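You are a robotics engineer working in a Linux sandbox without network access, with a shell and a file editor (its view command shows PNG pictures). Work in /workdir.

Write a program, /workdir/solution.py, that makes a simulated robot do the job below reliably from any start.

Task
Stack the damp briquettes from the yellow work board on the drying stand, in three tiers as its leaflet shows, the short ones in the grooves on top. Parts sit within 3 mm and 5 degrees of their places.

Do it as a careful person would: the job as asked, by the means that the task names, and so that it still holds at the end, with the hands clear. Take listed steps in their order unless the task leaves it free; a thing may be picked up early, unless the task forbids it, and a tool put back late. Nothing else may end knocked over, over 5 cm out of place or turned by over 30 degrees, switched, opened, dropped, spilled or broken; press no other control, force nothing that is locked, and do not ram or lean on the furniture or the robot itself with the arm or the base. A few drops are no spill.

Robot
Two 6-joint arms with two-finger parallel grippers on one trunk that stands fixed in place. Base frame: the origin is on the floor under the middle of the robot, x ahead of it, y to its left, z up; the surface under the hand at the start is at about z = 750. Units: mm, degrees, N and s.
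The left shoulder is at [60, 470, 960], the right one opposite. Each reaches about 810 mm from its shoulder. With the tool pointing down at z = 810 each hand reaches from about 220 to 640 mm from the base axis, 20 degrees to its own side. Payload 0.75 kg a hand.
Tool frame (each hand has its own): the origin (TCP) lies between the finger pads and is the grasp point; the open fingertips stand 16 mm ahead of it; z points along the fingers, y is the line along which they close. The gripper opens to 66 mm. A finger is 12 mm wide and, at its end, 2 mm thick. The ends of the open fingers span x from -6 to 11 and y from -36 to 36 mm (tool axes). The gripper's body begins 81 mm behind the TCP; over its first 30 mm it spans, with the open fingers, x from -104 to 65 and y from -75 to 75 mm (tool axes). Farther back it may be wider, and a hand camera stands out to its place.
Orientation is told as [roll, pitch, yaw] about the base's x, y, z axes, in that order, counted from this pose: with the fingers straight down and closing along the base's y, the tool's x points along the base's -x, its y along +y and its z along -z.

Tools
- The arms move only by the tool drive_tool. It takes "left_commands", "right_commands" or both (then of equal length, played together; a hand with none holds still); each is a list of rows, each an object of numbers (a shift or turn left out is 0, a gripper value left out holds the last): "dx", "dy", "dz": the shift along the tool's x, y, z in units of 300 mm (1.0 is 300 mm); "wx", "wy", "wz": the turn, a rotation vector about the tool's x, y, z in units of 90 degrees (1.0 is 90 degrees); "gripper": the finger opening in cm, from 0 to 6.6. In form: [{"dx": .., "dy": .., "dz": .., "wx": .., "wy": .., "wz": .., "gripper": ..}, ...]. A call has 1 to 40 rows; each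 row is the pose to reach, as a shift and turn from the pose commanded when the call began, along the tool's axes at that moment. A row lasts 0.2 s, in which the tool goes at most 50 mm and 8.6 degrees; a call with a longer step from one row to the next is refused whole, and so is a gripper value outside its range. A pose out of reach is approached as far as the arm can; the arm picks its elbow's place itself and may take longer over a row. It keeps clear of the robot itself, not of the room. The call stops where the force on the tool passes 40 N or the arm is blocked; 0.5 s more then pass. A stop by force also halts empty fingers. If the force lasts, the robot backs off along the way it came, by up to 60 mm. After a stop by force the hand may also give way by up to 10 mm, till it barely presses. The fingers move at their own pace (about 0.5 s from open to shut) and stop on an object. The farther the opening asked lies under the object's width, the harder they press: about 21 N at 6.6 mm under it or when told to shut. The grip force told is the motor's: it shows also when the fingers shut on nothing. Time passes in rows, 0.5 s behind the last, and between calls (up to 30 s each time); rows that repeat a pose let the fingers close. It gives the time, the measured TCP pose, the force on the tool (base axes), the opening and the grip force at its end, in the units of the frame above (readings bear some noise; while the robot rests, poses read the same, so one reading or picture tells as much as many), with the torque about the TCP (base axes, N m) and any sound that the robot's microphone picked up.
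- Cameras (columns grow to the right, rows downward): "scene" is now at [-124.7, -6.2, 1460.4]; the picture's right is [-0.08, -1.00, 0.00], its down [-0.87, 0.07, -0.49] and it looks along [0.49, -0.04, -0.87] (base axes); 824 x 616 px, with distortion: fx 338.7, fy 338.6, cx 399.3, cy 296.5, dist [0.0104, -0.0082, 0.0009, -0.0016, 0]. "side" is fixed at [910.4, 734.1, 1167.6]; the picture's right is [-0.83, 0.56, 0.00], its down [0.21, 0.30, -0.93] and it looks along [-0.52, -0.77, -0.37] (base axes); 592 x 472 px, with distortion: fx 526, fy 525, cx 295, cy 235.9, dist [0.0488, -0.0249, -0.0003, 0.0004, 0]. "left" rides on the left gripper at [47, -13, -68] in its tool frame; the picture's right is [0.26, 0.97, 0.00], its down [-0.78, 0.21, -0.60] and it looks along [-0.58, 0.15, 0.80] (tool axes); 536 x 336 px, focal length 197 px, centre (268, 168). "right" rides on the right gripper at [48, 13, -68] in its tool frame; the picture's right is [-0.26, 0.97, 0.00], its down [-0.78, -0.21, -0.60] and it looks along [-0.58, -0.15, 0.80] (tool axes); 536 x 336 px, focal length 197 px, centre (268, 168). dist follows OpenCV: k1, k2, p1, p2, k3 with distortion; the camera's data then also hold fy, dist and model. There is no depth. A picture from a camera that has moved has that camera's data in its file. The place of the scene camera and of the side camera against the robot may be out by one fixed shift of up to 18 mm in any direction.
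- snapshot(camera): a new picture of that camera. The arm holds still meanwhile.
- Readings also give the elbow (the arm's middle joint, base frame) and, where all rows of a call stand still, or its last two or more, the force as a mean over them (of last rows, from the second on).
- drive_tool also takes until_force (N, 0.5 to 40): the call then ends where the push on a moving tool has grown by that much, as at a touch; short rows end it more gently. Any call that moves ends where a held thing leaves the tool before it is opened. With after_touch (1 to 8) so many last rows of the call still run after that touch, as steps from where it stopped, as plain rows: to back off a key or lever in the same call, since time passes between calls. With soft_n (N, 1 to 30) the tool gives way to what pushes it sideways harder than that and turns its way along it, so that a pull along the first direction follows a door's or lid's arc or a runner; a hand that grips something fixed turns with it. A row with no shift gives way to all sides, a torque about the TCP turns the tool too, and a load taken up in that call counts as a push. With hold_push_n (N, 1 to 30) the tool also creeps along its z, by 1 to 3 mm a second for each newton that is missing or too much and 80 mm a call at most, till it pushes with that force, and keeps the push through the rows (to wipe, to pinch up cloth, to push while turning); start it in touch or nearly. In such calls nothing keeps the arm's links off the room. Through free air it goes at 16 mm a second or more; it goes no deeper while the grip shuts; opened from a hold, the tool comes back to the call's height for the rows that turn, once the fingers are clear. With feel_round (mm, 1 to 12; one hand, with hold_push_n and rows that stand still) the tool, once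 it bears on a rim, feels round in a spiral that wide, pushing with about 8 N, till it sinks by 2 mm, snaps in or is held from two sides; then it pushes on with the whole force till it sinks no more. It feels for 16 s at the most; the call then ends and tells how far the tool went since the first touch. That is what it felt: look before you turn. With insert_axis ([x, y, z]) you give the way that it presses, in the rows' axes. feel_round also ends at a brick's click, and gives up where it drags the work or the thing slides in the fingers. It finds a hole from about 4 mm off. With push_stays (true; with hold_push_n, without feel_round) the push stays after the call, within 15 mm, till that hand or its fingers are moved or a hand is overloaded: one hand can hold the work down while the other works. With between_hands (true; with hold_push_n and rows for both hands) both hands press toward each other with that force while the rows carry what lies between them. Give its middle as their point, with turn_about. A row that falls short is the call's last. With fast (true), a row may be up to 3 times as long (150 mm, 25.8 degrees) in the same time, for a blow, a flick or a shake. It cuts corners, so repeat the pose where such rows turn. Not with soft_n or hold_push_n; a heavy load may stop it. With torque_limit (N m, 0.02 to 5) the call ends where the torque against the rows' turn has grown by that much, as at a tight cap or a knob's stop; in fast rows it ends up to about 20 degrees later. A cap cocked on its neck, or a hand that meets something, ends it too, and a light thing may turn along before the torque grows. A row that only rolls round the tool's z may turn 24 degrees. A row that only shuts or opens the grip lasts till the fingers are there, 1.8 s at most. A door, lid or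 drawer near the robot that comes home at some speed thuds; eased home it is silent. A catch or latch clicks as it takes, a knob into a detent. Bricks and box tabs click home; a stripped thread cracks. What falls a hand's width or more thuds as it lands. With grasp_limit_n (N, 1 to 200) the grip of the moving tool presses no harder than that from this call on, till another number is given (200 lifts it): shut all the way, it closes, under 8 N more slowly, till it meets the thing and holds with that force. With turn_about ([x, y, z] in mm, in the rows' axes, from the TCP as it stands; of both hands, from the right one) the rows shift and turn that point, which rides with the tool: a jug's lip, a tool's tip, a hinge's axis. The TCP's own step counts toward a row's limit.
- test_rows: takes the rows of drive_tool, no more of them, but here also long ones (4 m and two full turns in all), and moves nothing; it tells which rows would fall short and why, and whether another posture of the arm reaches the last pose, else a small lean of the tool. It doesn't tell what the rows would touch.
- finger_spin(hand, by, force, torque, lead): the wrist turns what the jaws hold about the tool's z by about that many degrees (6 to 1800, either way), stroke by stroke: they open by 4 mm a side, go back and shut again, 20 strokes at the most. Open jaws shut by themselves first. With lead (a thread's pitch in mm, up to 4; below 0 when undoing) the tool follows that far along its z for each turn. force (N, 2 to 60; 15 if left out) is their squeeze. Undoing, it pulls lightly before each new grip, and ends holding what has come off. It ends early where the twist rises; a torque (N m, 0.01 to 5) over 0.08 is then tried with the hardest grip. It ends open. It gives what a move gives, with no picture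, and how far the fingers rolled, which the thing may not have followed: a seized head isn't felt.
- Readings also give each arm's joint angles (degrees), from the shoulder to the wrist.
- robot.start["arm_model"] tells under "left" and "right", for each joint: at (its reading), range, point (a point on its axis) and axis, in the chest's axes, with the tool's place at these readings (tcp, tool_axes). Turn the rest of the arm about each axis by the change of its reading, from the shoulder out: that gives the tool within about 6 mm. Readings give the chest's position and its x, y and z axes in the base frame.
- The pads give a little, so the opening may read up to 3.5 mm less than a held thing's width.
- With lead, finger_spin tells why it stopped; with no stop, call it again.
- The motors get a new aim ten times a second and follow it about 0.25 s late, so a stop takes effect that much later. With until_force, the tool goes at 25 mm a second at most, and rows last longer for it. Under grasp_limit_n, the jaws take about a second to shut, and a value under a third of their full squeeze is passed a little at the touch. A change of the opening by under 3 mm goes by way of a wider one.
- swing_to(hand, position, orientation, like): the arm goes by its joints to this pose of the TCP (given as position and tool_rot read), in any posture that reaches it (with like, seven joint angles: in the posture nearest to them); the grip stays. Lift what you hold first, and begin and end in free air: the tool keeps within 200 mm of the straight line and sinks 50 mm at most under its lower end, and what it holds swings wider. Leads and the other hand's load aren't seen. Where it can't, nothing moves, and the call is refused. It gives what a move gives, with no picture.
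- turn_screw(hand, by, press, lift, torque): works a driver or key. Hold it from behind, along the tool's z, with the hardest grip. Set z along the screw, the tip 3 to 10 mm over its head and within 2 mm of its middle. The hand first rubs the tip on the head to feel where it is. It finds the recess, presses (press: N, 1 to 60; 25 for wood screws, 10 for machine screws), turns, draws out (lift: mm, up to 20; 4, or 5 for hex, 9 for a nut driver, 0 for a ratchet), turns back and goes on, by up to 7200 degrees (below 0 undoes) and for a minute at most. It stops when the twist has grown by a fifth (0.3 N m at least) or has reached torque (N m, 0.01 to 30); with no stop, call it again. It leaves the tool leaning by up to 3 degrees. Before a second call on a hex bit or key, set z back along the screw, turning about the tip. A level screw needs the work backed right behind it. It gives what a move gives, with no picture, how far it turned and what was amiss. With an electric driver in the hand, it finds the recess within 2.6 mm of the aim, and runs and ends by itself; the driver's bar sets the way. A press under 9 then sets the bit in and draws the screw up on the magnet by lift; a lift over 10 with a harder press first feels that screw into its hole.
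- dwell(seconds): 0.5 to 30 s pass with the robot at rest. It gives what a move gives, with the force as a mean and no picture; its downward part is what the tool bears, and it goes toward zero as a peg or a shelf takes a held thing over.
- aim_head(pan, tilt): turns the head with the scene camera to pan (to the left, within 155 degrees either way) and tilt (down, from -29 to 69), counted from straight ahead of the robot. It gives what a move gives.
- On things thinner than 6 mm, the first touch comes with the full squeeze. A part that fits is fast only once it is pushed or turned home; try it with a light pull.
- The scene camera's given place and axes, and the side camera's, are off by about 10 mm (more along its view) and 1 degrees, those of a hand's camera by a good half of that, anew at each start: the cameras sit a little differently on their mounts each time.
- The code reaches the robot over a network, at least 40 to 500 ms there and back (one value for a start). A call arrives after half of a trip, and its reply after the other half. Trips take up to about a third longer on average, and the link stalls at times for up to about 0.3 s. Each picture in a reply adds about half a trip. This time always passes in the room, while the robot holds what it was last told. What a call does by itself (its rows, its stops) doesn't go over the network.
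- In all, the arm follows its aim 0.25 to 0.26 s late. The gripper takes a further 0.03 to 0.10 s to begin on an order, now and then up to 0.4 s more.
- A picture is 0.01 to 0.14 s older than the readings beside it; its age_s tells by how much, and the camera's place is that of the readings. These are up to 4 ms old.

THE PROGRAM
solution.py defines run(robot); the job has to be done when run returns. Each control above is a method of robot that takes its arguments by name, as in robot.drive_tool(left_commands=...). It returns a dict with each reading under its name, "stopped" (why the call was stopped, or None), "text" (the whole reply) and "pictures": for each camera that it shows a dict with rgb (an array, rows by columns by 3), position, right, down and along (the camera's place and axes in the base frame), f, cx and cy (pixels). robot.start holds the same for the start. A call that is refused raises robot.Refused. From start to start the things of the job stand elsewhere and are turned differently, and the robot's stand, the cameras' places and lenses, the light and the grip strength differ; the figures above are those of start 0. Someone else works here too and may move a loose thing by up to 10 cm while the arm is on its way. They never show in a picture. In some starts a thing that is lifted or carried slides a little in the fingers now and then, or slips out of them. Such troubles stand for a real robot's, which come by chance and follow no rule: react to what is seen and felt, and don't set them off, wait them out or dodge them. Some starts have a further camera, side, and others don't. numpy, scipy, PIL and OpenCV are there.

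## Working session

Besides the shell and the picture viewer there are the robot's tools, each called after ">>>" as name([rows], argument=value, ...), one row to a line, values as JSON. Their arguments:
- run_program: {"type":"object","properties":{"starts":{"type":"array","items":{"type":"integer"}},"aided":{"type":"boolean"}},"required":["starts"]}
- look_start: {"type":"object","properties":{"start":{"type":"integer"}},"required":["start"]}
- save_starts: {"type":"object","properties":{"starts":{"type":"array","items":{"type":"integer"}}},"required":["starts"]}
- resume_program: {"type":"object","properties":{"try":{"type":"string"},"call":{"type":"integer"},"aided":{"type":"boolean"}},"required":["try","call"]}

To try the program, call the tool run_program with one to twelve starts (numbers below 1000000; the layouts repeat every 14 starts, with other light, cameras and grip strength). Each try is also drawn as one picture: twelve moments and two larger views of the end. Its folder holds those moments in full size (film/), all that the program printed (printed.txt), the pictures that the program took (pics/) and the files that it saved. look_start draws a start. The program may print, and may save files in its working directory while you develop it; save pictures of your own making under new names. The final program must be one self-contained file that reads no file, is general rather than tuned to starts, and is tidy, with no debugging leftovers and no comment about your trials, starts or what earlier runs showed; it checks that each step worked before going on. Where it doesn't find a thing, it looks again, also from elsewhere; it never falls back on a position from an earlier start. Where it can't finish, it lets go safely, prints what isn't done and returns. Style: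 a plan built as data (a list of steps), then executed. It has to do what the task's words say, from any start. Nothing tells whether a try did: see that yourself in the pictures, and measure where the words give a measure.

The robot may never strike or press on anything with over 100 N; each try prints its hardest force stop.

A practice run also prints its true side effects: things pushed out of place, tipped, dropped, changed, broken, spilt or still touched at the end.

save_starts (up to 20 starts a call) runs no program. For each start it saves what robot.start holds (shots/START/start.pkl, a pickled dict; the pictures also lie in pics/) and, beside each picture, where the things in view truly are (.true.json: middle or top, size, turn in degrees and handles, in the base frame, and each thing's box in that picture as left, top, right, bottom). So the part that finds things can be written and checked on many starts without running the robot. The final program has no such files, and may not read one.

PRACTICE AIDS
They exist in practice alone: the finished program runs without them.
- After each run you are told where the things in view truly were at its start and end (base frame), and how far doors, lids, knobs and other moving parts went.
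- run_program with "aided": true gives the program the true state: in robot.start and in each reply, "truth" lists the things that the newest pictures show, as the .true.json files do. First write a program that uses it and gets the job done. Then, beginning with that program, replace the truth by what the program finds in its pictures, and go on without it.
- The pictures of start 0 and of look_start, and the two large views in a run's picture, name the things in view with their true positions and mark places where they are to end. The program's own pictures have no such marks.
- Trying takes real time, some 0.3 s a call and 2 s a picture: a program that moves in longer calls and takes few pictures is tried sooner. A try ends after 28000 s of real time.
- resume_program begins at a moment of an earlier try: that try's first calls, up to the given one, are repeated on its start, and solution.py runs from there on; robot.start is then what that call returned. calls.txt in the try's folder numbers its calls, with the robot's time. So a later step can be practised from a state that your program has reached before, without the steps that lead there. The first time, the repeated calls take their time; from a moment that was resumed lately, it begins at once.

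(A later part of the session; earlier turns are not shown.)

```bash
cd /workdir && cat src/d_arm.py src/e_world.py
```

```text
# ---------------------------------------------------------------- an arm's kinematics, and the errors of its readings

STRAIGHTEST = 16.0     # the elbow stays bent by at least this much
JOINT_AXES = np.array([Z, Y, Y, Z, Y, Z])


class Linkage:
    """Waist, shoulder, elbow and a three-joint wrist. With all joints at zero the arm would point straight up."""

    def __init__(self, start, hand):
        model = start["arm_model"][hand]
        real = [i for i, axis in enumerate(model["axis"]) if any(axis)]
        chest = pose(start["chest position"], np.array(start["chest axes"], float).T)
        _, self.shoulder, elbow, _, wrist, _ = apply(chest, np.array(model["point"])[real])
        tool = chest @ pose(model["tcp"], np.array(model["tool_axes"]).T)
        self.upper, self.fore, self.hand = size(elbow - self.shoulder), size(wrist - elbow), size(tool[:3, 3] - wrist)
        zeros = (self.solve(tool) - np.array(model["at"])[real]) * JOINT_AXES[:, 1]
        self.low, self.high = np.array(model["range"])[real].T + zeros

    def links(self, joints):
        """The pose of the far end of each link. The last one is the tool's."""
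        T, links = pose(self.shoulder), []
        for k, length in enumerate((0, self.upper, self.fore, 0, 0, self.hand)):
            T = T @ turned(JOINT_AXES[k], joints[..., k]) @ pose(length * Z)
            links.append(T)
        return links

    def forward(self, joints):
        return self.links(joints)[-1]

    def solve(self, T, straightest=0.0):
        """The joints for a pose of the tool. Where that is too far, the wrist stops short of it."""
        x, y, z = np.moveaxis(T[..., :3, 3] - self.hand * T[..., :3, 2] - self.shoulder, -1, 0)
        cosine = (x * x + y * y + z * z - self.upper ** 2 - self.fore ** 2) / (2 * self.upper * self.fore)
        waist, elbow = np.arctan2(y, x), np.arccos(np.clip(cosine, -1, np.cos(np.radians(straightest))))
        shoulder = (np.arctan2(np.hypot(x, y), z)
                    - np.arctan2(self.fore * np.sin(elbow), self.upper + self.fore * np.cos(elbow)))
        M = turn(Y, -np.degrees(shoulder + elbow)) @ turn(Z, -np.degrees(waist)) @ T[..., :3, :3]
        wrist = (np.arctan2(M[..., 1, 2], M[..., 0, 2]), np.arccos(np.clip(M[..., 2, 2], -1, 1)),
                 np.arctan2(M[..., 2, 1], -M[..., 2, 0]))
        return np.degrees(np.stack([waist, shoulder, elbow, *wrist], -1))

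    @staticmethod
    def loads(joints):
        """How hard gravity turns each joint, as a share of the most that it could."""
        _, shoulder, elbow, roll, pitch, _ = np.moveaxis(np.radians(joints), -1, 0)
        out, up = np.sin(shoulder + elbow), np.cos(shoulder + elbow)
        return np.stack([0 * out, (np.sin(shoulder) + out) / 2, out, -out * np.sin(roll) * np.sin(pitch),
                         out * np.cos(roll) * np.cos(pitch) + up * np.sin(pitch), 0 * out], -1)

    def divide(self, corners, mm, degrees):
        """Postures from the first to the last of these, in steps of the tool no longer than that."""
        path = [corners[0]]
        for a, b in zip(corners[:-1], corners[1:]):
            tools = self.forward(np.linspace(a, b, 9))
            steps = np.linalg.norm(step_between(tools[:-1], tools[1:]).reshape(-1, 2, 3), axis=-1)
            path += list(np.linspace(a, b, 2 + int(8 * (steps / (mm, degrees)).max()))[1:])


class Calibration:
    """Where the tool truly is in the world for given joint readings, learnt from pictures by a Kalman filter."""

    SPREAD = np.array([0.7, 0.7, 0.5, 1.6, 1.8, 2.6,       # the joints' zeros
                       0.0, 0.3, 0.9, 1.1, 1.0, 0.0,       # how far they give under load
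                       15., 15., 6.0, 0.5, 0.5, 1.0,       # the robot against the world frame, about MIDDLE
                       0.8, 0.8, 0.8, 0.3, 0.3, 0.3,       # the tool against the wrist
                       0.9, 0.9, 0.9, 0.2, 0.2, 0.2])      # the rest, which holds only nearby
    MIDDLE = pose((400, 0, BOARD_TOP))

    def __init__(self, linkage):
        self.linkage, self.errors, self.doubt = linkage, np.zeros(30), np.diag(self.SPREAD ** 2)

    def split(self, errors):
        zeros, give, base, hand, rest = np.split(errors, 5, -1)
        return zeros, give, self.MIDDLE @ step_pose(base) @ inverse(self.MIDDLE), step_pose(hand + rest)

    def links(self, joints, errors=None):
        zeros, give, base, hand = self.split(self.errors if errors is None else errors)
        links = [base @ T for T in self.linkage.links(joints + zeros + give * self.linkage.loads(joints))]
        return links[:-1] + [links[-1] @ hand]

    def forward(self, joints, errors=None):
        return self.links(joints, errors)[-1]

    def solve(self, T):
        zeros, give, base, hand = self.split(self.errors)
        bent = self.linkage.solve(inverse(base) @ T @ inverse(hand), STRAIGHTEST + zeros[2] + give[2]) - zeros
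        return bent - give * self.linkage.loads(bent - give * self.linkage.loads(bent))

    def rates(self, joints):
        """How the tool steps along its own axes for a unit of each error."""
        nudged = self.forward(joints, self.errors + np.eye(30) * 1e-3)
        return step_of(inverse(self.forward(joints)) @ nudged).T / 1e-3

    def tool_doubt(self, joints):
        rates = self.rates(joints)
        return rates @ self.doubt @ rates.T

    def correct(self, joints, step, doubt_left):
        """Take in that the tool was seen that step away from where it was believed to be."""
        before = self.tool_doubt(joints)
        gain = self.doubt @ self.rates(joints).T @ inverse(before)
        self.errors = self.errors + gain @ step
        self.doubt = self.doubt - gain @ (before - doubt_left) @ gain.T

    def age(self, mm):
        """The tool has gone so far, and what held nearby fades."""
        keep = np.r_[np.ones(24), np.full(6, np.exp(-mm / 300))]
        fresh = 1 - keep ** 2 + np.r_[np.zeros(24), np.full(6, 0.05)]
        self.errors, self.doubt = self.errors * keep, self.doubt * np.outer(keep, keep) + np.diag(fresh * self.SPREAD ** 2)


# ---------------------------------------------------------------- driving an arm

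ROW_KEYS, ROW_UNITS = ("dx", "dy", "dz", "wx", "wy", "wz"), np.array([300, 300, 300, 90, 90, 90])
OPEN = 66.0


class Arm:
    """One arm, with its camera and what it holds. Friction is met by aiming each joint past its goal."""

    def __init__(self, robot, name):
        self.robot, self.name = robot, name
        self.linkage = Linkage(robot.start, name)
        self.calibration = Calibration(self.linkage)
        self.lags = np.array([[-0.1, 0.3, 0.0, -0.2, -0.25, -0.2],      # reading less aim, after turning forward
                              [0.1, 1.7, 0.9, 0.2, 0.3, 0.2]])          # and after turning back
        self.held = self.in_hand = self.grip_used = self.joints = None
        self.read(robot.start)
        self.aim = self.linkage.forward(self.joints)
        self.mount = inverse(self.aim) @ View(robot.start["pictures"][name]).pose

    @property
    def tool(self):
        return self.calibration.forward(self.joints)

    def fingers(self):
        return [Body(FINGERS[side], self.tool @ pose(Y * side * self.width / 2)) for side in (-1, 1)]

    def read(self, reply):
        axes = Rotation.from_euler("xyz", reply[self.name + "_tool_rot"], degrees=True).as_matrix() @ DOWN
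        reading = pose(reply[self.name + "_position"], axes)
        if self.joints is not None:
            step = step_between(self.linkage.forward(self.joints), reading)
            self.calibration.age(size(step[:3]) + 3 * size(step[3:]))
        self.joints, self.width = self.linkage.solve(reading), reply[self.name + "_gripper_width"]
        if self.held is not None:
            self.held.pose = self.tool @ self.in_hand
            if self.width < 5:
                self.held = None

    def send(self, aims, opening=None, **options):
        """Run through these poses, given as the robot would read them. Tells why it was stopped, if it was."""
        rows = [dict(zip(ROW_KEYS, map(float, step / ROW_UNITS))) for step in step_of(inverse(self.aim) @ aims)]
        if opening is not None:
            rows[0]["gripper"] = min(opening, OPEN) / 10
        reply = self.robot.drive_tool(**{self.name + "_commands": rows}, **options)
        self.aim = aims[-1]
        self.read(reply)
        return reply["stopped"]

    def take_aim(self):
        """Make the pose that the robot commands known again. Only for free air."""
        self.aim = self.linkage.forward(self.joints - self.lags.mean(0))
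        angles = Rotation.from_matrix(self.aim[:3, :3] @ DOWN).as_euler("xyz", degrees=True)
        self.read(self.robot.swing_to(hand=self.name, position=self.aim[:3, 3].tolist(), orientation=angles.tolist()))

    def follow(self, aims, opening=None, **options):
        """Run through these aims for the joints. After a stop, rise clear and give up."""
        aims, held = self.linkage.divide([self.linkage.solve(self.aim), *aims], 48, 8.3)[1:], self.held
        for part in np.array_split(aims, 1 + len(aims) // 21):
            stopped = self.send(self.linkage.forward(part), opening, **options)
            stopped = stopped or (self.held is not held and "its fingers are empty")
            if stopped:
                self.aim = self.linkage.forward(self.joints)
                self.send(shifted(self.aim, np.outer([25, 50], Z)))
                self.take_aim()
                raise Trouble(f"the {self.name} arm was stopped: {stopped}")

    def drive(self, path, opening=None, free=True):
        """Lead the joints through these postures. In free air, learn how far they lag behind their aims."""
        steps = np.diff([self.joints, *path], axis=0)
        sense, aims = np.zeros(6), []
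        for joints, step in zip(path, steps):
            sense = np.where(np.abs(step) > 0.01, np.sign(step), sense)
            aims.append(joints - self.lags.mean(0) - sense * (self.lags[0] - self.lags[1]) / 2)
        self.follow(aims + aims[-1:], opening)
        if free:
            surprise = (self.joints - path[-1]) * np.abs(sense)
            shared = np.minimum(np.abs(steps).sum(0) / 40, 0.5)
            self.lags += surprise * np.where([sense > 0, sense < 0], 0.9, shared)
            self.lags[0], self.lags[1] = np.minimum(self.lags[0], self.lags[1]), np.maximum(self.lags[0], self.lags[1])

    def travel(self, corners, opening=None):
        """Go through these postures, easing off at the end."""
        path = self.linkage.divide([self.joints, *corners], 42, 7.5)
        self.drive([*path[1:-1], *(path[-1] + (path[-2] - path[-1]) * share for share in (0.35, 0.08, 0))], opening)

    def glide(self, T, pace=10.0, free=True):
        """Go to a pose in a straight line, pace mm a row."""
        here = self.tool
        step = step_of(inverse(here) @ T)
        rows = 1 + int(max(size(step[:3]), 3 * size(step[3:])) / pace)
        shares = np.r_[np.arange(1, rows), rows - 0.25, rows] / rows
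        self.drive(self.calibration.solve(here @ step_pose(np.outer(shares, step))), free=free)

    def settle(self, T, tolerance, tries=3):
        """Trim the pose till it is within the tolerance of T, sparing the joints with most friction."""
        for _ in range(tries):
            miss = step_between(self.tool, T) / tolerance
            if np.abs(miss).max() <= 1:
                return
            ease = np.array([1.0, 0.4, 0.4, 1.0, 1.0, 1.0])
            nudged = self.calibration.forward(self.joints + np.diag(ease) * 1e-3)
            rates = (step_between(self.tool, nudged) / 1e-3 / tolerance).T
            change = ease * np.linalg.solve(rates.T @ rates + 0.5 * np.eye(6), rates.T @ miss)
            self.drive([self.joints + np.where(np.abs(change) > 0.025, change, 0)])

    def grip(self, opening, force=200):
        """Move the fingers, with the joints left at ease."""
        self.follow([self.joints - self.lags.mean(0)] * (3 if opening else 6), opening, grasp_limit_n=force)

    def snapshot(self):
        view = View(self.robot.snapshot(camera=self.name)["pictures"][self.name])
        view.pose = self.tool @ self.mount
        return view


# ---------------------------------------------------------------- what lies where

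COUNTS = {LONG: 12, SHORT: 3, RAIL: 4}
ON_FEET = np.eye(4)
ON_SIDE = pose((0, -35, 13), turn(X, -90))       # a rail that lies on its side, in the frame of its footprint
FLAT = np.array([5, 5, 0.01, 0.01, 0.01, 3])     # slack of a thing that can only slide about
SEARCHED_MARGIN = 190                            # parts are looked for up to this far off the board


def upright(body):
    """Whether a part rests the way it is to be stacked."""
    return body.pose[2, 2] > 0.9 if body.shape is RAIL else abs(body.pose[2, 0]) < 0.5


class World:
    """The fixtures and the parts, as far as they have been seen."""

    def __init__(self, view):
        yellow, orange = view.likeness(YELLOW), view.likeness(ORANGE)
        board = find_one(view, np.maximum(yellow, 0) - np.maximum(orange, 0), BOARD, BOARD_TOP,
                         range(-90, 90, 10), near=np.array([450, 0]), within=400)
        if board is None or board.fill < 0.15:
            raise Trouble("the work board is not in view")
        self.board, self.table = Body(BOARD, board.pose), Body(TABLE, shifted(board.pose, (TABLE_TOP - BOARD_TOP) * Z))
        self.platform, self.parts = Body(PLATFORM, pose()), []
        self.stand = Body(STAND, self.find_stand(view))
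        self.clutter = []
        self.level(view, (24, 10, 5), 2.5)
        self.clutter = self.find_clutter(view)
        self.survey(view)
        self.level(view, (5, 4), 1)

    @property
    def bodies(self):
        return [self.stand, self.board, self.table, self.platform] + self.clutter + self.parts

    def loose(self, shape=None):
        return [p for p in self.parts if p.place is None and shape in (None, p.shape)]

    def missing(self, shape):
        return COUNTS[shape] - sum(p.shape is shape for p in self.parts)

    def find_stand(self, view):
        image = np.maximum(view.likeness(BLUE), 0) - np.maximum(view.likeness(YELLOW), 0)
        stand = find_one(view, image, STAND, BOARD_TOP, range(-180, 0, 10), near=self.board.at, within=250)
        if stand is None or stand.fill < 0.1:
            raise Trouble("the drying stand is not in view")
        return stand.pose

    def level(self, view, spans, scale):
        """Set the camera's height and tilt by the board and what stands on it."""
        self.board.slack = self.stand.slack = FLAT * scale
        self.give_slack(self.parts)
        fit(view, self.bodies, [self.stand, self.board] + self.parts, np.diag([0, 0, 6, 0.6, 0.6, 0]) ** 2 * scale ** 2,
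            pose(self.board.at), spans=spans)
        self.board.slack = self.stand.slack = None
        self.table.pose = shifted(self.board.pose, (TABLE_TOP - BOARD_TOP) * Z)

    def find_clutter(self, view):
        """The leaflet, and a bin at each end of the board where there is no bare table."""
        clutter, orange = [], view.likeness(ORANGE)
        for side in (-1, 1):
            strip = apply(self.board.pose, [(x, side * (BOARD_HALF[1] + y), -9) for x in range(-150, 151, 30)
                                            for y in (40, 70, 100)])
            if (view.sample(orange, view.project(strip)[None]) > 0).mean() < 0.1:
                clutter.append(Body(BIN, self.table.pose @ pose((0, side * (BOARD_HALF[1] + 160), 0))))
        white = view.likeness(WHITE)
        white[:] = np.maximum(white, 0) - np.maximum(orange, 0) * 2
        leaflet = find_one(view, white, LEAFLET, TABLE_TOP, range(-60, 61, 10), near=self.board.at, within=900)
        return clutter + ([Body(LEAFLET, leaflet.pose)] if leaflet is not None and leaflet.fill > 0.4 else [])

    def over_board(self, points, margin=0.0):
        return (np.abs(apply(inverse(self.board.pose), points)[..., :2]) < BOARD_HALF + margin).all(-1)

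    def resting(self, shape, spot, angle, stance=ON_FEET):
        """The pose of a part that rests on the board, on the table or across the board's edge."""
        along = np.array([-PEG_AT, PEG_AT]) if shape is RAIL else np.linspace(-1, 1, 9) * shape.corners[:, 0].max()
        level = pose((*spot[:2], 0), turn(Z, angle))
        ground = np.where(self.over_board(apply(level, np.outer(along, X))), BOARD_TOP, TABLE_TOP)
        slopes = np.linspace(-0.25, 0.25, 51)
        heights = (ground - np.outer(slopes, along)).max(1) + np.abs(slopes)
        k = heights.argmin()
        lean = pose((0, 0, heights[k] + (0 if shape is RAIL else RADIUS)), turn(Y, -np.degrees(slopes[k])))
        return level @ lean @ stance

    def give_slack(self, parts):
        """Loose parts may slide; at the board's edge they may also lean."""
        for part in parts:
            corners = apply(part.pose, part.shape.hull.corners)
            at_edge = self.over_board(corners, 6).any() and not self.over_board(corners).all()
            rise, lean = (2.5, 4) if at_edge or self.on_stand(part) else (0.4, 0.4)
            part.pivot = pose()
            if part.place is not None:
                part.slack = np.array([0.7, 0.7, 0.7, 0.5, 0.3, 0.3] if part.shape is RAIL else [2, 2, 0.5, 0.01, 0.5, 2])
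            elif part.shape is not RAIL:
                part.slack = np.array([4, 4, rise, 0.01, lean, 4])
            elif upright(part):
                part.slack = np.array([4, 4, rise, lean, lean / 4, 2])
            else:
                part.slack = np.array([4, rise, 4, lean + 2, 2, lean / 4])
        return parts

    def unexplained(self, view, material, others):
        """Where the picture shows this material, other than on things that are known."""
        image = view.likeness(material)
        for body in others:
            if body.shape not in (BOARD, TABLE):
                blank(view, image, body)
        return image

    def spots(self, view, image, height, pitch):
        """Points of a grid over the work area round which the image marks something."""
        far = BOARD_HALF + SEARCHED_MARGIN
        grid = np.mgrid[-far[0]:far[0]:pitch, -far[1]:far[1]:pitch].reshape(2, -1).T
        grid = apply(self.board.pose, np.c_[grid, np.full(len(grid), height)])
        pixels = view.project(grid[:, None] + np.mgrid[-4:5, -4:5, 0:1].reshape(3, -1).T * pitch / 8)
        solid = cv2.erode((image > 0).astype(np.float32), None)
        return grid[(view.sample(solid, pixels) * view.shows(pixels)).sum(1) > 2]

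    def settled(self, view, find, stance):
        """A found part, moved along the line of sight to where it can rest."""
        middle = find.shape.corners.mean(0)
        pixel = view.project(apply(find.pose, middle))[None]
        above = apply(stance, middle)[2] + (0 if find.shape is RAIL else RADIUS)
        spot = view.onto(pixel, BOARD_TOP + above)[0]
        if not self.over_board(spot):
            spot = view.onto(pixel, TABLE_TOP + above)[0]
        spot -= turn(Z, heading(find.pose)) @ apply(stance, middle)
        return Body(find.shape, self.resting(find.shape, spot, heading(find.pose), stance))

    def on_stand(self, part):
        """Whether a part lies on the stand or on the stack, in its place or not."""
        return (np.abs(apply(inverse(self.stand.pose), part.at)[:2]) < STAND.corners[:, :2].max(0)).all()

    def in_work_area(self, points):
        beyond = np.maximum(np.abs(apply(inverse(self.board.pose), points)[..., :2]) - BOARD_HALF, 0)
        return np.linalg.norm(beyond, axis=-1) < SEARCHED_MARGIN

    def has_room(self, part):
        """Whether a part would not stick deep in something that is known."""
        others = [b for b in self.bodies if b is not part and b.shape not in (BOARD, TABLE, LEAFLET)]
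        return (gaps(apply(part.pose, part.shape.probes), others) < -4).mean() < 0.08

    def admit(self, view, finds, stances, covers):
        """Fit new finds to the picture's edges, each in the stance that suits it best, and keep those that match."""
        new = [self.settled(view, find, stances[0]) for find in finds]
        if new:
            fit(view, self.bodies + covers + new, self.give_slack(new), spans=(10, 5, 4))
        for part, find in zip(new, finds):
            if len(stances) > 1:
                twins = [self.settled(view, find, stance) for stance in stances]
                choose(view, self.bodies + covers, part, self.give_slack(twins))
                part.twins = [twin.pose for twin in twins]
            if part.support > 0.5 and part.seen > 8 and self.in_work_area(part.at) and self.has_room(part):
                self.parts.append(part)

    def discover(self, view, shapes, material, headings, stances, covers):
        """Add the parts of these shapes that the picture shows and that are not yet known."""
        image = self.unexplained(view, material, self.bodies + covers)
        guesses = [(shape, self.resting(shape, spot, angle, stances[0]))
                   for spot in self.spots(view, image, RADIUS, 70) for shape in shapes for angle in headings]
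        self.admit(view, search(view, image, guesses, 40, 0.45), stances, covers)

    def discover_standing_rails(self, view, covers):
        """Add a rail between each two pegs, dark reddish spots on wood, that have wood between them."""
        wood = self.unexplained(view, WOOD, self.bodies + covers)
        width = int(22 * view.f[0] / size(view.pose[:3, 3] - self.stand.at)) | 1
        green, disc = view.rgb[..., 1], cv2.getStructuringElement(cv2.MORPH_ELLIPSE, (width, width))
        dip = cv2.GaussianBlur(cv2.morphologyEx(green, cv2.MORPH_CLOSE, disc) - green, (0, 0), width / 8)
        marked = (dip == cv2.dilate(dip, disc)) & (dip > 0.3 * green) & (tint_of(view.rgb)[..., 0] > 0.07)
        marked &= cv2.blur(np.maximum(wood, 0), (width, width)) > 0.15
        pegs = view.onto(np.argwhere(marked)[:, ::-1], BOARD_TOP + TIER + 5)
        templates = []
        for a, b in itertools.combinations(pegs[self.in_work_area(pegs)], 2):
            if abs(size(b - a) - 2 * PEG_AT) < 12:
                angle = np.degrees(np.arctan2(b[1] - a[1], b[0] - a[0]))
                templates.append(Template(view, RAIL, pose((a + b) / 2 - (TIER + 5) * Z, turn(Z, angle)), 3))
        finds = []
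        while templates and len(finds) < self.missing(RAIL):
            find = max((t.best(wood) for t in templates), key=lambda f: f.score)
            if find.fill < 0.1:
                break
            finds.append(find)
            blank(view, wood, find, grow=0)
            templates = [t for t in templates if np.abs(apply(inverse(find.pose), t.pose[:3, 3])[:2] / (200, 22)).max() > 1]
        self.admit(view, finds, [ON_FEET], covers)

    def survey(self, view, covers=(), held=()):
        """Follow the loose parts, forget those that are gone, and add those that are new."""
        loose, covers = [p for p in self.loose() if not self.on_stand(p) and p not in held], list(covers)
        if loose:
            fit(view, self.bodies + covers, self.give_slack(loose), spans=(6, 4))
            self.parts = [p for p in self.parts if p not in loose or p.support > 0.45 or p.seen < 8]
        self.add_new(view, covers)

    def add_new(self, view, covers):
        if self.missing(RAIL) > 0:
            self.discover_standing_rails(view, covers)
        if self.missing(RAIL) > 0:
            self.discover(view, [RAIL], WOOD, range(-180, 180, 6), [ON_SIDE, ON_FEET], covers)
        self.discover(view, [LONG, SHORT], COAL, range(-90, 90, 12), [ON_FEET], covers)
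```

```bash
cd /workdir && cat src/f_plan.py; cat tmp/devtail.py; cat build.py
```

```text
# ---------------------------------------------------------------- ways to hold a part

# The tool's pose in the part's frame and the fingers' widths, shut and open. Only a firm grip will do for stacking.
Grip = namedtuple("Grip", "pose width opening cost firm", defaults=[True])
PITCHES = range(-60, 61, 15)
RELEASE_ROOM = 8.0                                 # how far the fingers open to let go


def grip_pose(point, axes, ahead):
    """The tool with the middle line of its fingers through a point, which lies so far ahead of the TCP."""
    return pose(point, axes @ DOWN) @ pose((-3.8, 0, -ahead))


def side_grips(shifts, cost=0.0):
    """Grips round a briquette. The shallower ones let the hand lean farther sideways."""
    return [Grip(grip_pose(X * shift, turn(Y, pitch), ahead), 2 * RADIUS, opening,
                 cost + (pitch / 50) ** 2 + (shift / 17) ** 2 + extra)
            for shift in shifts for pitch in PITCHES for ahead, opening, extra in ((5, 48, 0), (9, 45, 1), (13, 42, 4))]


def beam_grips():
    """Grips on a rail's beam: flat on a tooth, or, to reach farther, leaning on two edges in a notch."""
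    flat = [Grip(grip_pose((shift, 0, 52), turn(Y, pitch), 3), 14, 32, (pitch / 50) ** 2 + (shift / 35) ** 2)
            for shift in (-NOTCH_PITCH, 0, NOTCH_PITCH) for pitch in PITCHES]
    return flat + [Grip(grip_pose((shift, 0, 51), turn(X, roll) @ turn(Y, pitch), 2), 17.5, 40, 4 + (pitch / 50) ** 2, False)
                   for shift in (-NOTCH_PITCH / 2, NOTCH_PITCH / 2) for pitch in PITCHES[1:-1] for roll in (-36, 36)]


def leg_grips():
    """Grips on a rail's leg from under the beam. With these a rail can be turned about its length."""
    return [Grip(grip_pose((PEG_AT, -np.sign(lean) * 3, 20), turn(X, lean) @ turn(Z, spin), 6), 26, 42, 8, False)
            for lean in (-135, -115, -90, -55, -45, 45, 55, 90, 115, 135) for spin in (-90, 90)]


GRIPS = {LONG: side_grips((-30, -15, 0, 15, 30)),
         SHORT: [Grip(grip_pose(0 * X, turn(Z, 90), 6), 52, OPEN, 0)] + side_grips((0,), 3),
         RAIL: beam_grips() + leg_grips()}
ROLLS = np.array([0, -12, 12, -24, 24, -33, 33, -41, 41, -48, 48])
TURNS = np.array([turned(Z, flip) @ turned(X, roll) for roll in ROLLS for flip in (0, 180)])
TURN_COSTS = np.repeat((ROLLS / 25) ** 2, 2)       # turns leave a briquette as it is; only the first two a rail

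# ---------------------------------------------------------------- keeping clear of things

FINGER_POINTS = np.vstack([np.linspace(s.corners[:4], s.corners[4:], 5).reshape(-1, 3) for s in FINGERS[1].solids[:2]]
                          + [[(x, y, z) for x in (-25, 22) for y in (10, 34) for z in (-55, -75)]])
HAND_BALLS = np.array([(x, y, -96, 19) for x in (-16, 16) for y in (-58, -29, 0, 29, 58)]
                      + [(-83, 0, -108, 29), (-50, 0, -112, 25), (52, 0, -75, 26), (0, 0, -135, 36), (0, 0, -180, 42)])


def finger_points(tools, openings):
    points = FINGER_POINTS + Y * np.asarray(openings)[..., None, None] / 2
    return apply(tools, np.concatenate([points, points * (1, -1, 1)], -2))


def arm_balls(arm, joints):
    """Middles and radii of balls that cover the gripper's body and the arm, for each posture."""
    shoulder, elbow, wrist, _, _, tool = arm.calibration.links(joints)
    limbs = [np.linspace(a[:, :3, 3], b[:, :3, 3], 9, axis=1)[:, 1:] for a, b in ((shoulder, elbow), (elbow, wrist))]
    return np.concatenate([apply(tool, HAND_BALLS[:, :3]), *limbs], 1), np.r_[HAND_BALLS[:, 3], np.full(16, 36)]


def least_gaps(points, bodies, radii=0.0):
    """For each row of points, the least gap."""
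    radii = np.broadcast_to(radii, points.shape[:2]).ravel()
    return gaps(points.reshape(-1, 3), bodies, radii, enough=25.0).reshape(points.shape[:2]).min(1)


def strain(arm, joints):
    """How awkward postures are: endless beyond the joints' ranges."""
    _, _, elbow, roll, pitch, spin = np.moveaxis(joints, -1, 0)
    spare = np.minimum(joints - arm.linkage.low, arm.linkage.high - joints).min(-1)
    cost = (np.maximum(58 - elbow, 0) / 18) ** 2 + (np.maximum(35 - pitch, 0) / 12) ** 2
    cost += (np.maximum(8 - spare, 0) / 4) ** 2 + (roll / 70) ** 2 + (spin / 150) ** 2
    return np.where((spare > 1) & (elbow > STRAIGHTEST + 3) & (pitch > 14) & (np.abs(roll) < 110), cost, np.inf)


def crowding(arm, tools, openings, bodies):
    """How cramped it is to come to each pose along the fingers. These may graze the ground or a loose briquette."""
    count, tools = len(tools), (tools[:, None] @ pose(np.outer([0, -12, -30, -60], Z))).reshape(-1, 4, 4)
    middles, radii = arm_balls(arm, arm.calibration.solve(tools))
    gap = least_gaps(middles, bodies, radii).reshape(count, -1).min(1)
    cost = np.where(gap > 4, np.maximum(14 - gap, 0) / 5, np.inf)
    points = finger_points(tools, np.repeat(openings, 4)).reshape(count, -1, 3)
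    ground = [b for b in bodies if b.shape in (BOARD, TABLE)]
    soft = [b for b in bodies if b.shape in (LONG, SHORT) and b.place is None]
    for group, least in ((ground, -1.5), (soft, -6), ([b for b in bodies if b not in ground + soft], 1)):
        left = np.isfinite(cost)
        gap = least_gaps(points[left], group)
        cost[left] += np.where(gap > least, 0.6 * np.maximum(4 - gap, 0), np.inf)
    return cost


def route(arm, goal, bodies, opening, margin=14.0):
    """Postures that lead clear of everything to the goal posture, as low as may be."""
    def raised(joints, height):
        return arm.calibration.solve(shifted(arm.calibration.forward(joints), height * Z)) if height else joints

    best, best_lack = None, 6.0
    for up, down in sorted(itertools.product((0, 30, 60, 100, 150, 210), repeat=2), key=sum):
        corners = [arm.joints, raised(arm.joints, up), raised(goal, down), goal]
        path = arm.linkage.divide(corners, 18, 6)
        tools = arm.calibration.forward(path)
        points = finger_points(tools, opening)
        if arm.held is not None:
            points = np.concatenate([points, apply(tools @ arm.in_hand, arm.held.shape.probes)], 1)
        middles, radii = arm_balls(arm, path)
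        gap = np.minimum(least_gaps(points, bodies), least_gaps(middles, bodies, radii))
        gone = np.r_[0, np.linalg.norm(np.diff(points, axis=0), axis=-1).max(1).cumsum()]
        lack = (np.minimum(margin, np.minimum(gap[0] + gone / 8, gap[-1] + (gone[-1] - gone) / 8)) - gap).max()
        if lack < 1.5:
            return corners[1:]
        if lack < best_lack:
            best, best_lack = corners[1:], lack
    if best is None:
        raise Trouble(f"the {arm.name} arm has no free way")
    return best


# ---------------------------------------------------------------- choosing part, hand, grip and stopovers

Hold = namedtuple("Hold", "arm grip turn target")     # the tool is at the target's pose @ turn @ grip.pose
STOPOVER_COST = 4.0


class Options:
    """What it costs to have each hand, with each grip and turn, at each of some resting poses."""

    def __init__(self, targets, ways, turns, bodies):
        self.targets, self.ways, self.bodies = targets, ways, bodies
        self.grips = TURNS[:turns] @ np.array([grip.pose for _, grip in ways])[:, None]
        self.openings = np.array([grip.opening for _, grip in ways])
        own = TURN_COSTS[:turns] + np.array([grip.cost / 2 for _, grip in ways])[:, None]
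        if turns > 2:
            own[finger_points(self.grips, self.openings[:, None])[..., 2].min(-1) < -RADIUS - 1.5] = np.inf
        self.cost = np.tile(own, (len(targets), 1, 1))
        self.cost[np.outer([t.place is not None for t in targets], [not grip.firm for _, grip in ways]) > 0] = np.inf
        for arm in {arm for arm, _ in ways}:
            its = np.isfinite(own) & self.ways_of(arm)
            for cost, target in zip(self.cost, targets):
                weight = 1 if target.place is None else 2
                cost[its] += weight * strain(arm, arm.calibration.solve(target.pose @ self.grips[its]))
        self.known, self.best = np.zeros(self.cost.shape, bool), self.cost.min(2)

    def ways_of(self, arm):
        return np.array([[a is arm] for a, _ in self.ways])

    def hold(self, target, way):
        return Hold(*self.ways[way], TURNS[self.cost[target, way].argmin()], self.targets[target])

    def confirm(self, target, way):
        """Whether the cost of a way is final. If not, add what it costs to get the hand in, also for the next best."""
        arm, body, cost, known = self.ways[way][0], self.targets[target], self.cost[target], self.known[target]
        if known[way, cost[way].argmin()]:
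            return True
        rank = np.where(self.ways_of(arm) & ~known, cost, np.inf)
        rank[way] -= 1000
        some = np.unravel_index(np.argsort(rank, axis=None)[:min(30, np.isfinite(rank).sum())], rank.shape)
        cost[some] += crowding(arm, body.pose @ self.grips[some], self.openings[some[0]],
                               [b for b in self.bodies if b is not body])
        known[some], self.best[target] = True, cost.min(1)
        return False


def cheapest_chain(sources, spots, places):
    """The holds of the cheapest way from a source to a place, with up to two stopovers, and its cost."""
    for _ in range(2000):
        to_go, onward = [places.best.min(0)], []
        for _ in range(2 if spots.targets else 0):
            onward.append((spots.best + to_go[-1]).min(1) + STOPOVER_COST)
            to_go.append(np.minimum(to_go[-1], (spots.best + onward[-1][:, None]).min(0)))
        totals = sources.best + to_go[-1]
        if not np.isfinite(totals.min()):
            break
        source, way = np.unravel_index(totals.argmin(), totals.shape)
        chain = [(sources, source, way)]
        for level in reversed(range(len(onward))):
            if to_go[level + 1][way] < to_go[level][way]:
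                spot = (spots.best[:, way] + onward[level]).argmin()
                chain.append((spots, spot, way))
                way = (spots.best[spot] + to_go[level]).argmin()
                chain.append((spots, spot, way))
        chain.append((places, places.best[:, way].argmin(), way))
        if all(options.confirm(target, way) for options, target, way in chain[-1:] + chain[:-1]):
            return [options.hold(target, way) for options, target, way in chain], totals.min()
    return None, np.inf


def free_spots(world, shape, bodies, lying=False):
    """Poses on the board where a part may be set down for a while."""
    x, y = BOARD_HALF - (25, 45)
    grid = np.mgrid[-x:x:9j, -y:y:15j, 0:1].reshape(3, -1).T
    stances = [pose(RADIUS * Z)] if shape is not RAIL else [ON_FEET, ON_SIDE] if lying else [ON_FEET]
    stances = [turned(Z, angle) @ T for T in stances for angle in range(0, 360 if T is ON_SIDE else 180, 30)]
    poses = (world.board.pose @ pose(grid)[:, None] @ np.array(stances)).reshape(-1, 4, 4)
    if shape is RAIL:
        poses = poses[world.over_board(apply(poses, shape.hull.corners), -8).all(1)]
    others = [b for b in bodies if b.shape not in (BOARD, TABLE)]
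    poses = poses[least_gaps(apply(poses, shape.probes[::3]), others) > 20]
    return [Body(shape, T) for T in poses]


def plan_transfer(world, arms, parts, targets, bodies):
    """The holds by which one of these parts gets to one of these targets, or None. A held part starts from the hand."""
    shape, holder = parts[0].shape, next((arm for arm in arms if arm.held is parts[0]), None)
    ways, turns = [(arm, grip) for arm in arms for grip in GRIPS[shape]], 2 if shape is RAIL else len(TURNS)
    if holder is not None:
        firm = holder.grip_used.firm or (holder.grip_used.firm is not None and holder.width < 14.5)
        ways.append((holder, Grip(inverse(holder.in_hand), holder.width, holder.width + RELEASE_ROOM, 0, firm)))
    sources = Options(parts, ways, turns, bodies)
    if holder is not None:
        sources.best[0] = np.r_[np.full(len(ways) - 1, np.inf), 0]
        sources.known[:] = True
    bodies = [b for b in bodies if len(parts) > 1 or b is not parts[0]]
    ends = Options(targets, ways, min(turns, 14), bodies)
    chain, cost = cheapest_chain(sources, Options([], ways, 2, bodies), ends)
    if cost > STOPOVER_COST + 3:
        spots = free_spots(world, shape, bodies, lying=not all(map(upright, parts)))
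        chain, cost = cheapest_chain(sources, Options(spots, ways, min(turns, 10), bodies), ends)
    return chain


# ================================================================ DEV
import pickle, time, traceback, builtins
DEV = dict(calls=[], log=[], looks=[], t0=time.process_time())
def note(*a): DEV['log'].append('%d %.0f ' % (len(DEV['calls']), DEV.get('clock', 0)) + ' '.join(str(x) for x in a))
def print(*a): note('PRINT', *a); builtins.print(len(DEV['calls']), *a)
def f1(v, n=1): return ' '.join('%.*f' % (n, x) for x in np.ravel(v))
class Recorder:
    def __init__(s, robot): s.robot, s.start, s.Refused = robot, robot.start, robot.Refused
    def __getattr__(s, name):
        def call(**kw):
            t = time.time(); rep = getattr(s.robot, name)(**kw); DEV.setdefault('wall', []).append(time.time() - t)
            keep = {k: v for k, v in rep.items() if k != 'text' or rep.get('stopped')}
            DEV['calls'].append((name, kw, keep)); DEV['clock'] = rep.get('clock', DEV.get('clock', 0))
            if rep.get('stopped'): note('STOP', rep['text'][:600])
            return rep
        return call
def wrap(cls, name, before=None, after=None):
    inner = getattr(cls, name)
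    def outer(*a, **k):
        c = before(*a, **k) if before else None
        r = inner(*a, **k)
        if after: after(c, r, *a, **k)
        return r
    setattr(cls, name, outer)
def tag(b): return b.shape.name[:2].upper() if b.place is not None else b.shape.name[:2]
_fit = fit
def fit(view, bodies, wanted, doubt=None, pivot=None, riders=(), spans=(14, 6, 4)):
    p0, v0, t = [b.pose for b in bodies], view.pose, time.process_time()
    r = _fit(view, bodies, wanted, doubt, pivot, riders, spans)
    DEV['looks'].append(dict(call=len(DEV['calls']), v0=v0, v=view.pose, doubt=doubt, pivot=pivot, spans=spans, riders=[bodies.index(b) for b in riders],
        bodies=[(b.shape.name if b.shape.name != 'finger' else 'finger%d' % (1 if b.shape is FINGERS[1] else -1), a, b.pose, b in wanted, b.slack, b.support, b.seen) for a, b in zip(p0, bodies)]))
    note('  fit#%d' % (len(DEV['looks']) - 1), 'step', f1(r[0]), '|', ' '.join('%s%s%.0f/%d' % ('*' if b in riders else '', tag(b), 100 * b.support, b.seen) for b in wanted if b.seen > 7), '%.1fs' % (time.process_time() - t))
    return r
def _dr(c, r, arm, path, *a, **k):
    note('    drive', arm.name[0], len(path), 'miss', f1(step_between(arm.calibration.forward(path[-1]), arm.tool)), 'dq', f1(path[-1] - c, 2), 'err', f1(arm.joints - path[-1], 2), 'F', f1(DEV['calls'][-1][2][arm.name + '_wrist_force'], 0))
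wrap(Arm, 'drive', lambda arm, *a, **k: arm.joints, _dr)
wrap(Arm, 'grip', None, lambda c, r, arm, *a, **k: note('   grip', a, arm.width, DEV['calls'][-1][2][arm.name + '_finger_force']))
def _hold(word):
    def f(job, h, *a):
        T = h.target.pose @ h.turn @ h.grip.pose
        note(word, h.arm.name, h.target.shape.name[:5], f1(h.target.at, 0), 'hd %.0f' % heading(h.target.pose), 'place' if h.target.place is not None else '', 'z', f1(T[:3, 2], 2), 'grip', f1(h.grip.pose[:3, 3]), 'q', f1(h.arm.calibration.solve(T), 0))
    return f
def _put(c, r, job, h, *a):
    S = job.world.stand.pose
    note('PLACED', ' ; '.join('%s %s' % (tag(p), f1((inverse(S) @ p.pose - p.place)[:3, 3]) + ' %.1fd' % misfit(p, S @ p.place)[1]) for p in job.world.parts if p.place is not None and p.place is h.target.place), 'lags', f1(h.arm.lags, 2))
wrap(Job, 'take', _hold('TAKE')); wrap(Job, 'put', _hold('PUT'), _put)
def _lk(c, r, job, arm, *a, **k):
    if arm.held is not None: note('   inhand', f1(arm.in_hand[:3, 3]), 'axis', f1(arm.in_hand[:3, 0], 3), 'up', f1(arm.in_hand[:3, 2], 2), 'w', arm.width)
wrap(Job, 'look', None, _lk)
SHAPES = {s.name: s for s in (LONG, SHORT, RAIL, STAND, BOARD, TABLE, LEAFLET, BIN, PLATFORM)}
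ALL_PLACES = [p for s in PLAN for p in s.places]
def state_of(job):
    w = job.world
    body = lambda b: (b.shape.name, b.pose, next((i for i, p in enumerate(ALL_PLACES) if p is b.place), None), {k: v for k, v in vars(b).items() if k not in ('shape', 'pose', 'place')})
    return dict(eye=job.eye, fixed=[body(b) for b in (w.stand, w.board, w.table, w.platform)], clutter=[body(b) for b in w.clutter], parts=[body(b) for b in w.parts],
                arms=[dict(errors=a.calibration.errors, doubt=a.calibration.doubt, lags=a.lags.copy(), mount=a.mount, aim=a.aim, joints=a.joints, width=a.width, held=a.held is not None) for a in job.arms])
def restore(job, s):
    def body(n, T, i, extra):
        b = Body(SHAPES[n], np.array(T), None if i is None else ALL_PLACES[i]); return b
    w = job.world = World.__new__(World); job.eye = np.array(s['eye'])
    w.stand, w.board, w.table, w.platform = [body(*b) for b in s['fixed']]; w.clutter = [body(*b) for b in s['clutter']]; w.parts = [body(*b) for b in s['parts']]
    for a, d in zip(job.arms, s['arms']):
        a.calibration.errors, a.calibration.doubt, a.lags, a.mount, a.aim, a.joints, a.width = (np.array(d[k]) if k != 'width' else d[k] for k in ('errors', 'doubt', 'lags', 'mount', 'aim', 'joints', 'width'))
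def _sv(job):
    DEV.setdefault('states', {})[len(DEV['calls'])] = state_of(job); note('SCENE')
wrap(Job, 'scene_view', lambda job: _sv(job) if job.world else None)
wrap(Job, 'survey', None, lambda c, r, job: note('SURVEY', [len(job.world.loose(s)) for s in (LONG, SHORT, RAIL)], 'cpu %.0f' % (time.process_time() - DEV['t0'])))
wrap(Job, 'get_ready', lambda job: DEV.__setitem__('job', job))
_run = run
def run(robot):
    rec = Recorder(robot)
    try:
        HOOK(rec) if 'HOOK' in globals() else _run(rec)
    except Exception:
        print(traceback.format_exc()[-900:])
    finally:
        job = DEV.pop('job', None)
        if job and job.world: DEV['end'] = state_of(job)
        DEV['start'] = dict(rec.start)
        open('log.txt', 'w').write('\n'.join(DEV['log']) + '\n')
        for _, _, rep in DEV['calls']:
            for p in (rep.get('pictures') or {}).values():
                if isinstance(p['rgb'], np.ndarray): p['rgb'] = cv2.imencode('.png', p['rgb'])[1].tobytes()
        pickle.dump(DEV, open('dev.pkl', 'wb'))
import sys,glob
src='\n\n'.join(open(f).read().strip('\n')+'\n' for f in ['src/%s.py'%m for m in ('a_geom','b_shapes','c_view','c2_search','d_arm','e_world','f_plan','g_job')])
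if 'final' not in sys.argv:
    src+=open('tmp/devtail.py').read()
    for a in sys.argv[1:]: src+='\n'+open(a).read()
open('solution.py','w').write(src); compile(src,'solution.py','exec'); print(src.count('\n'),'lines')
```

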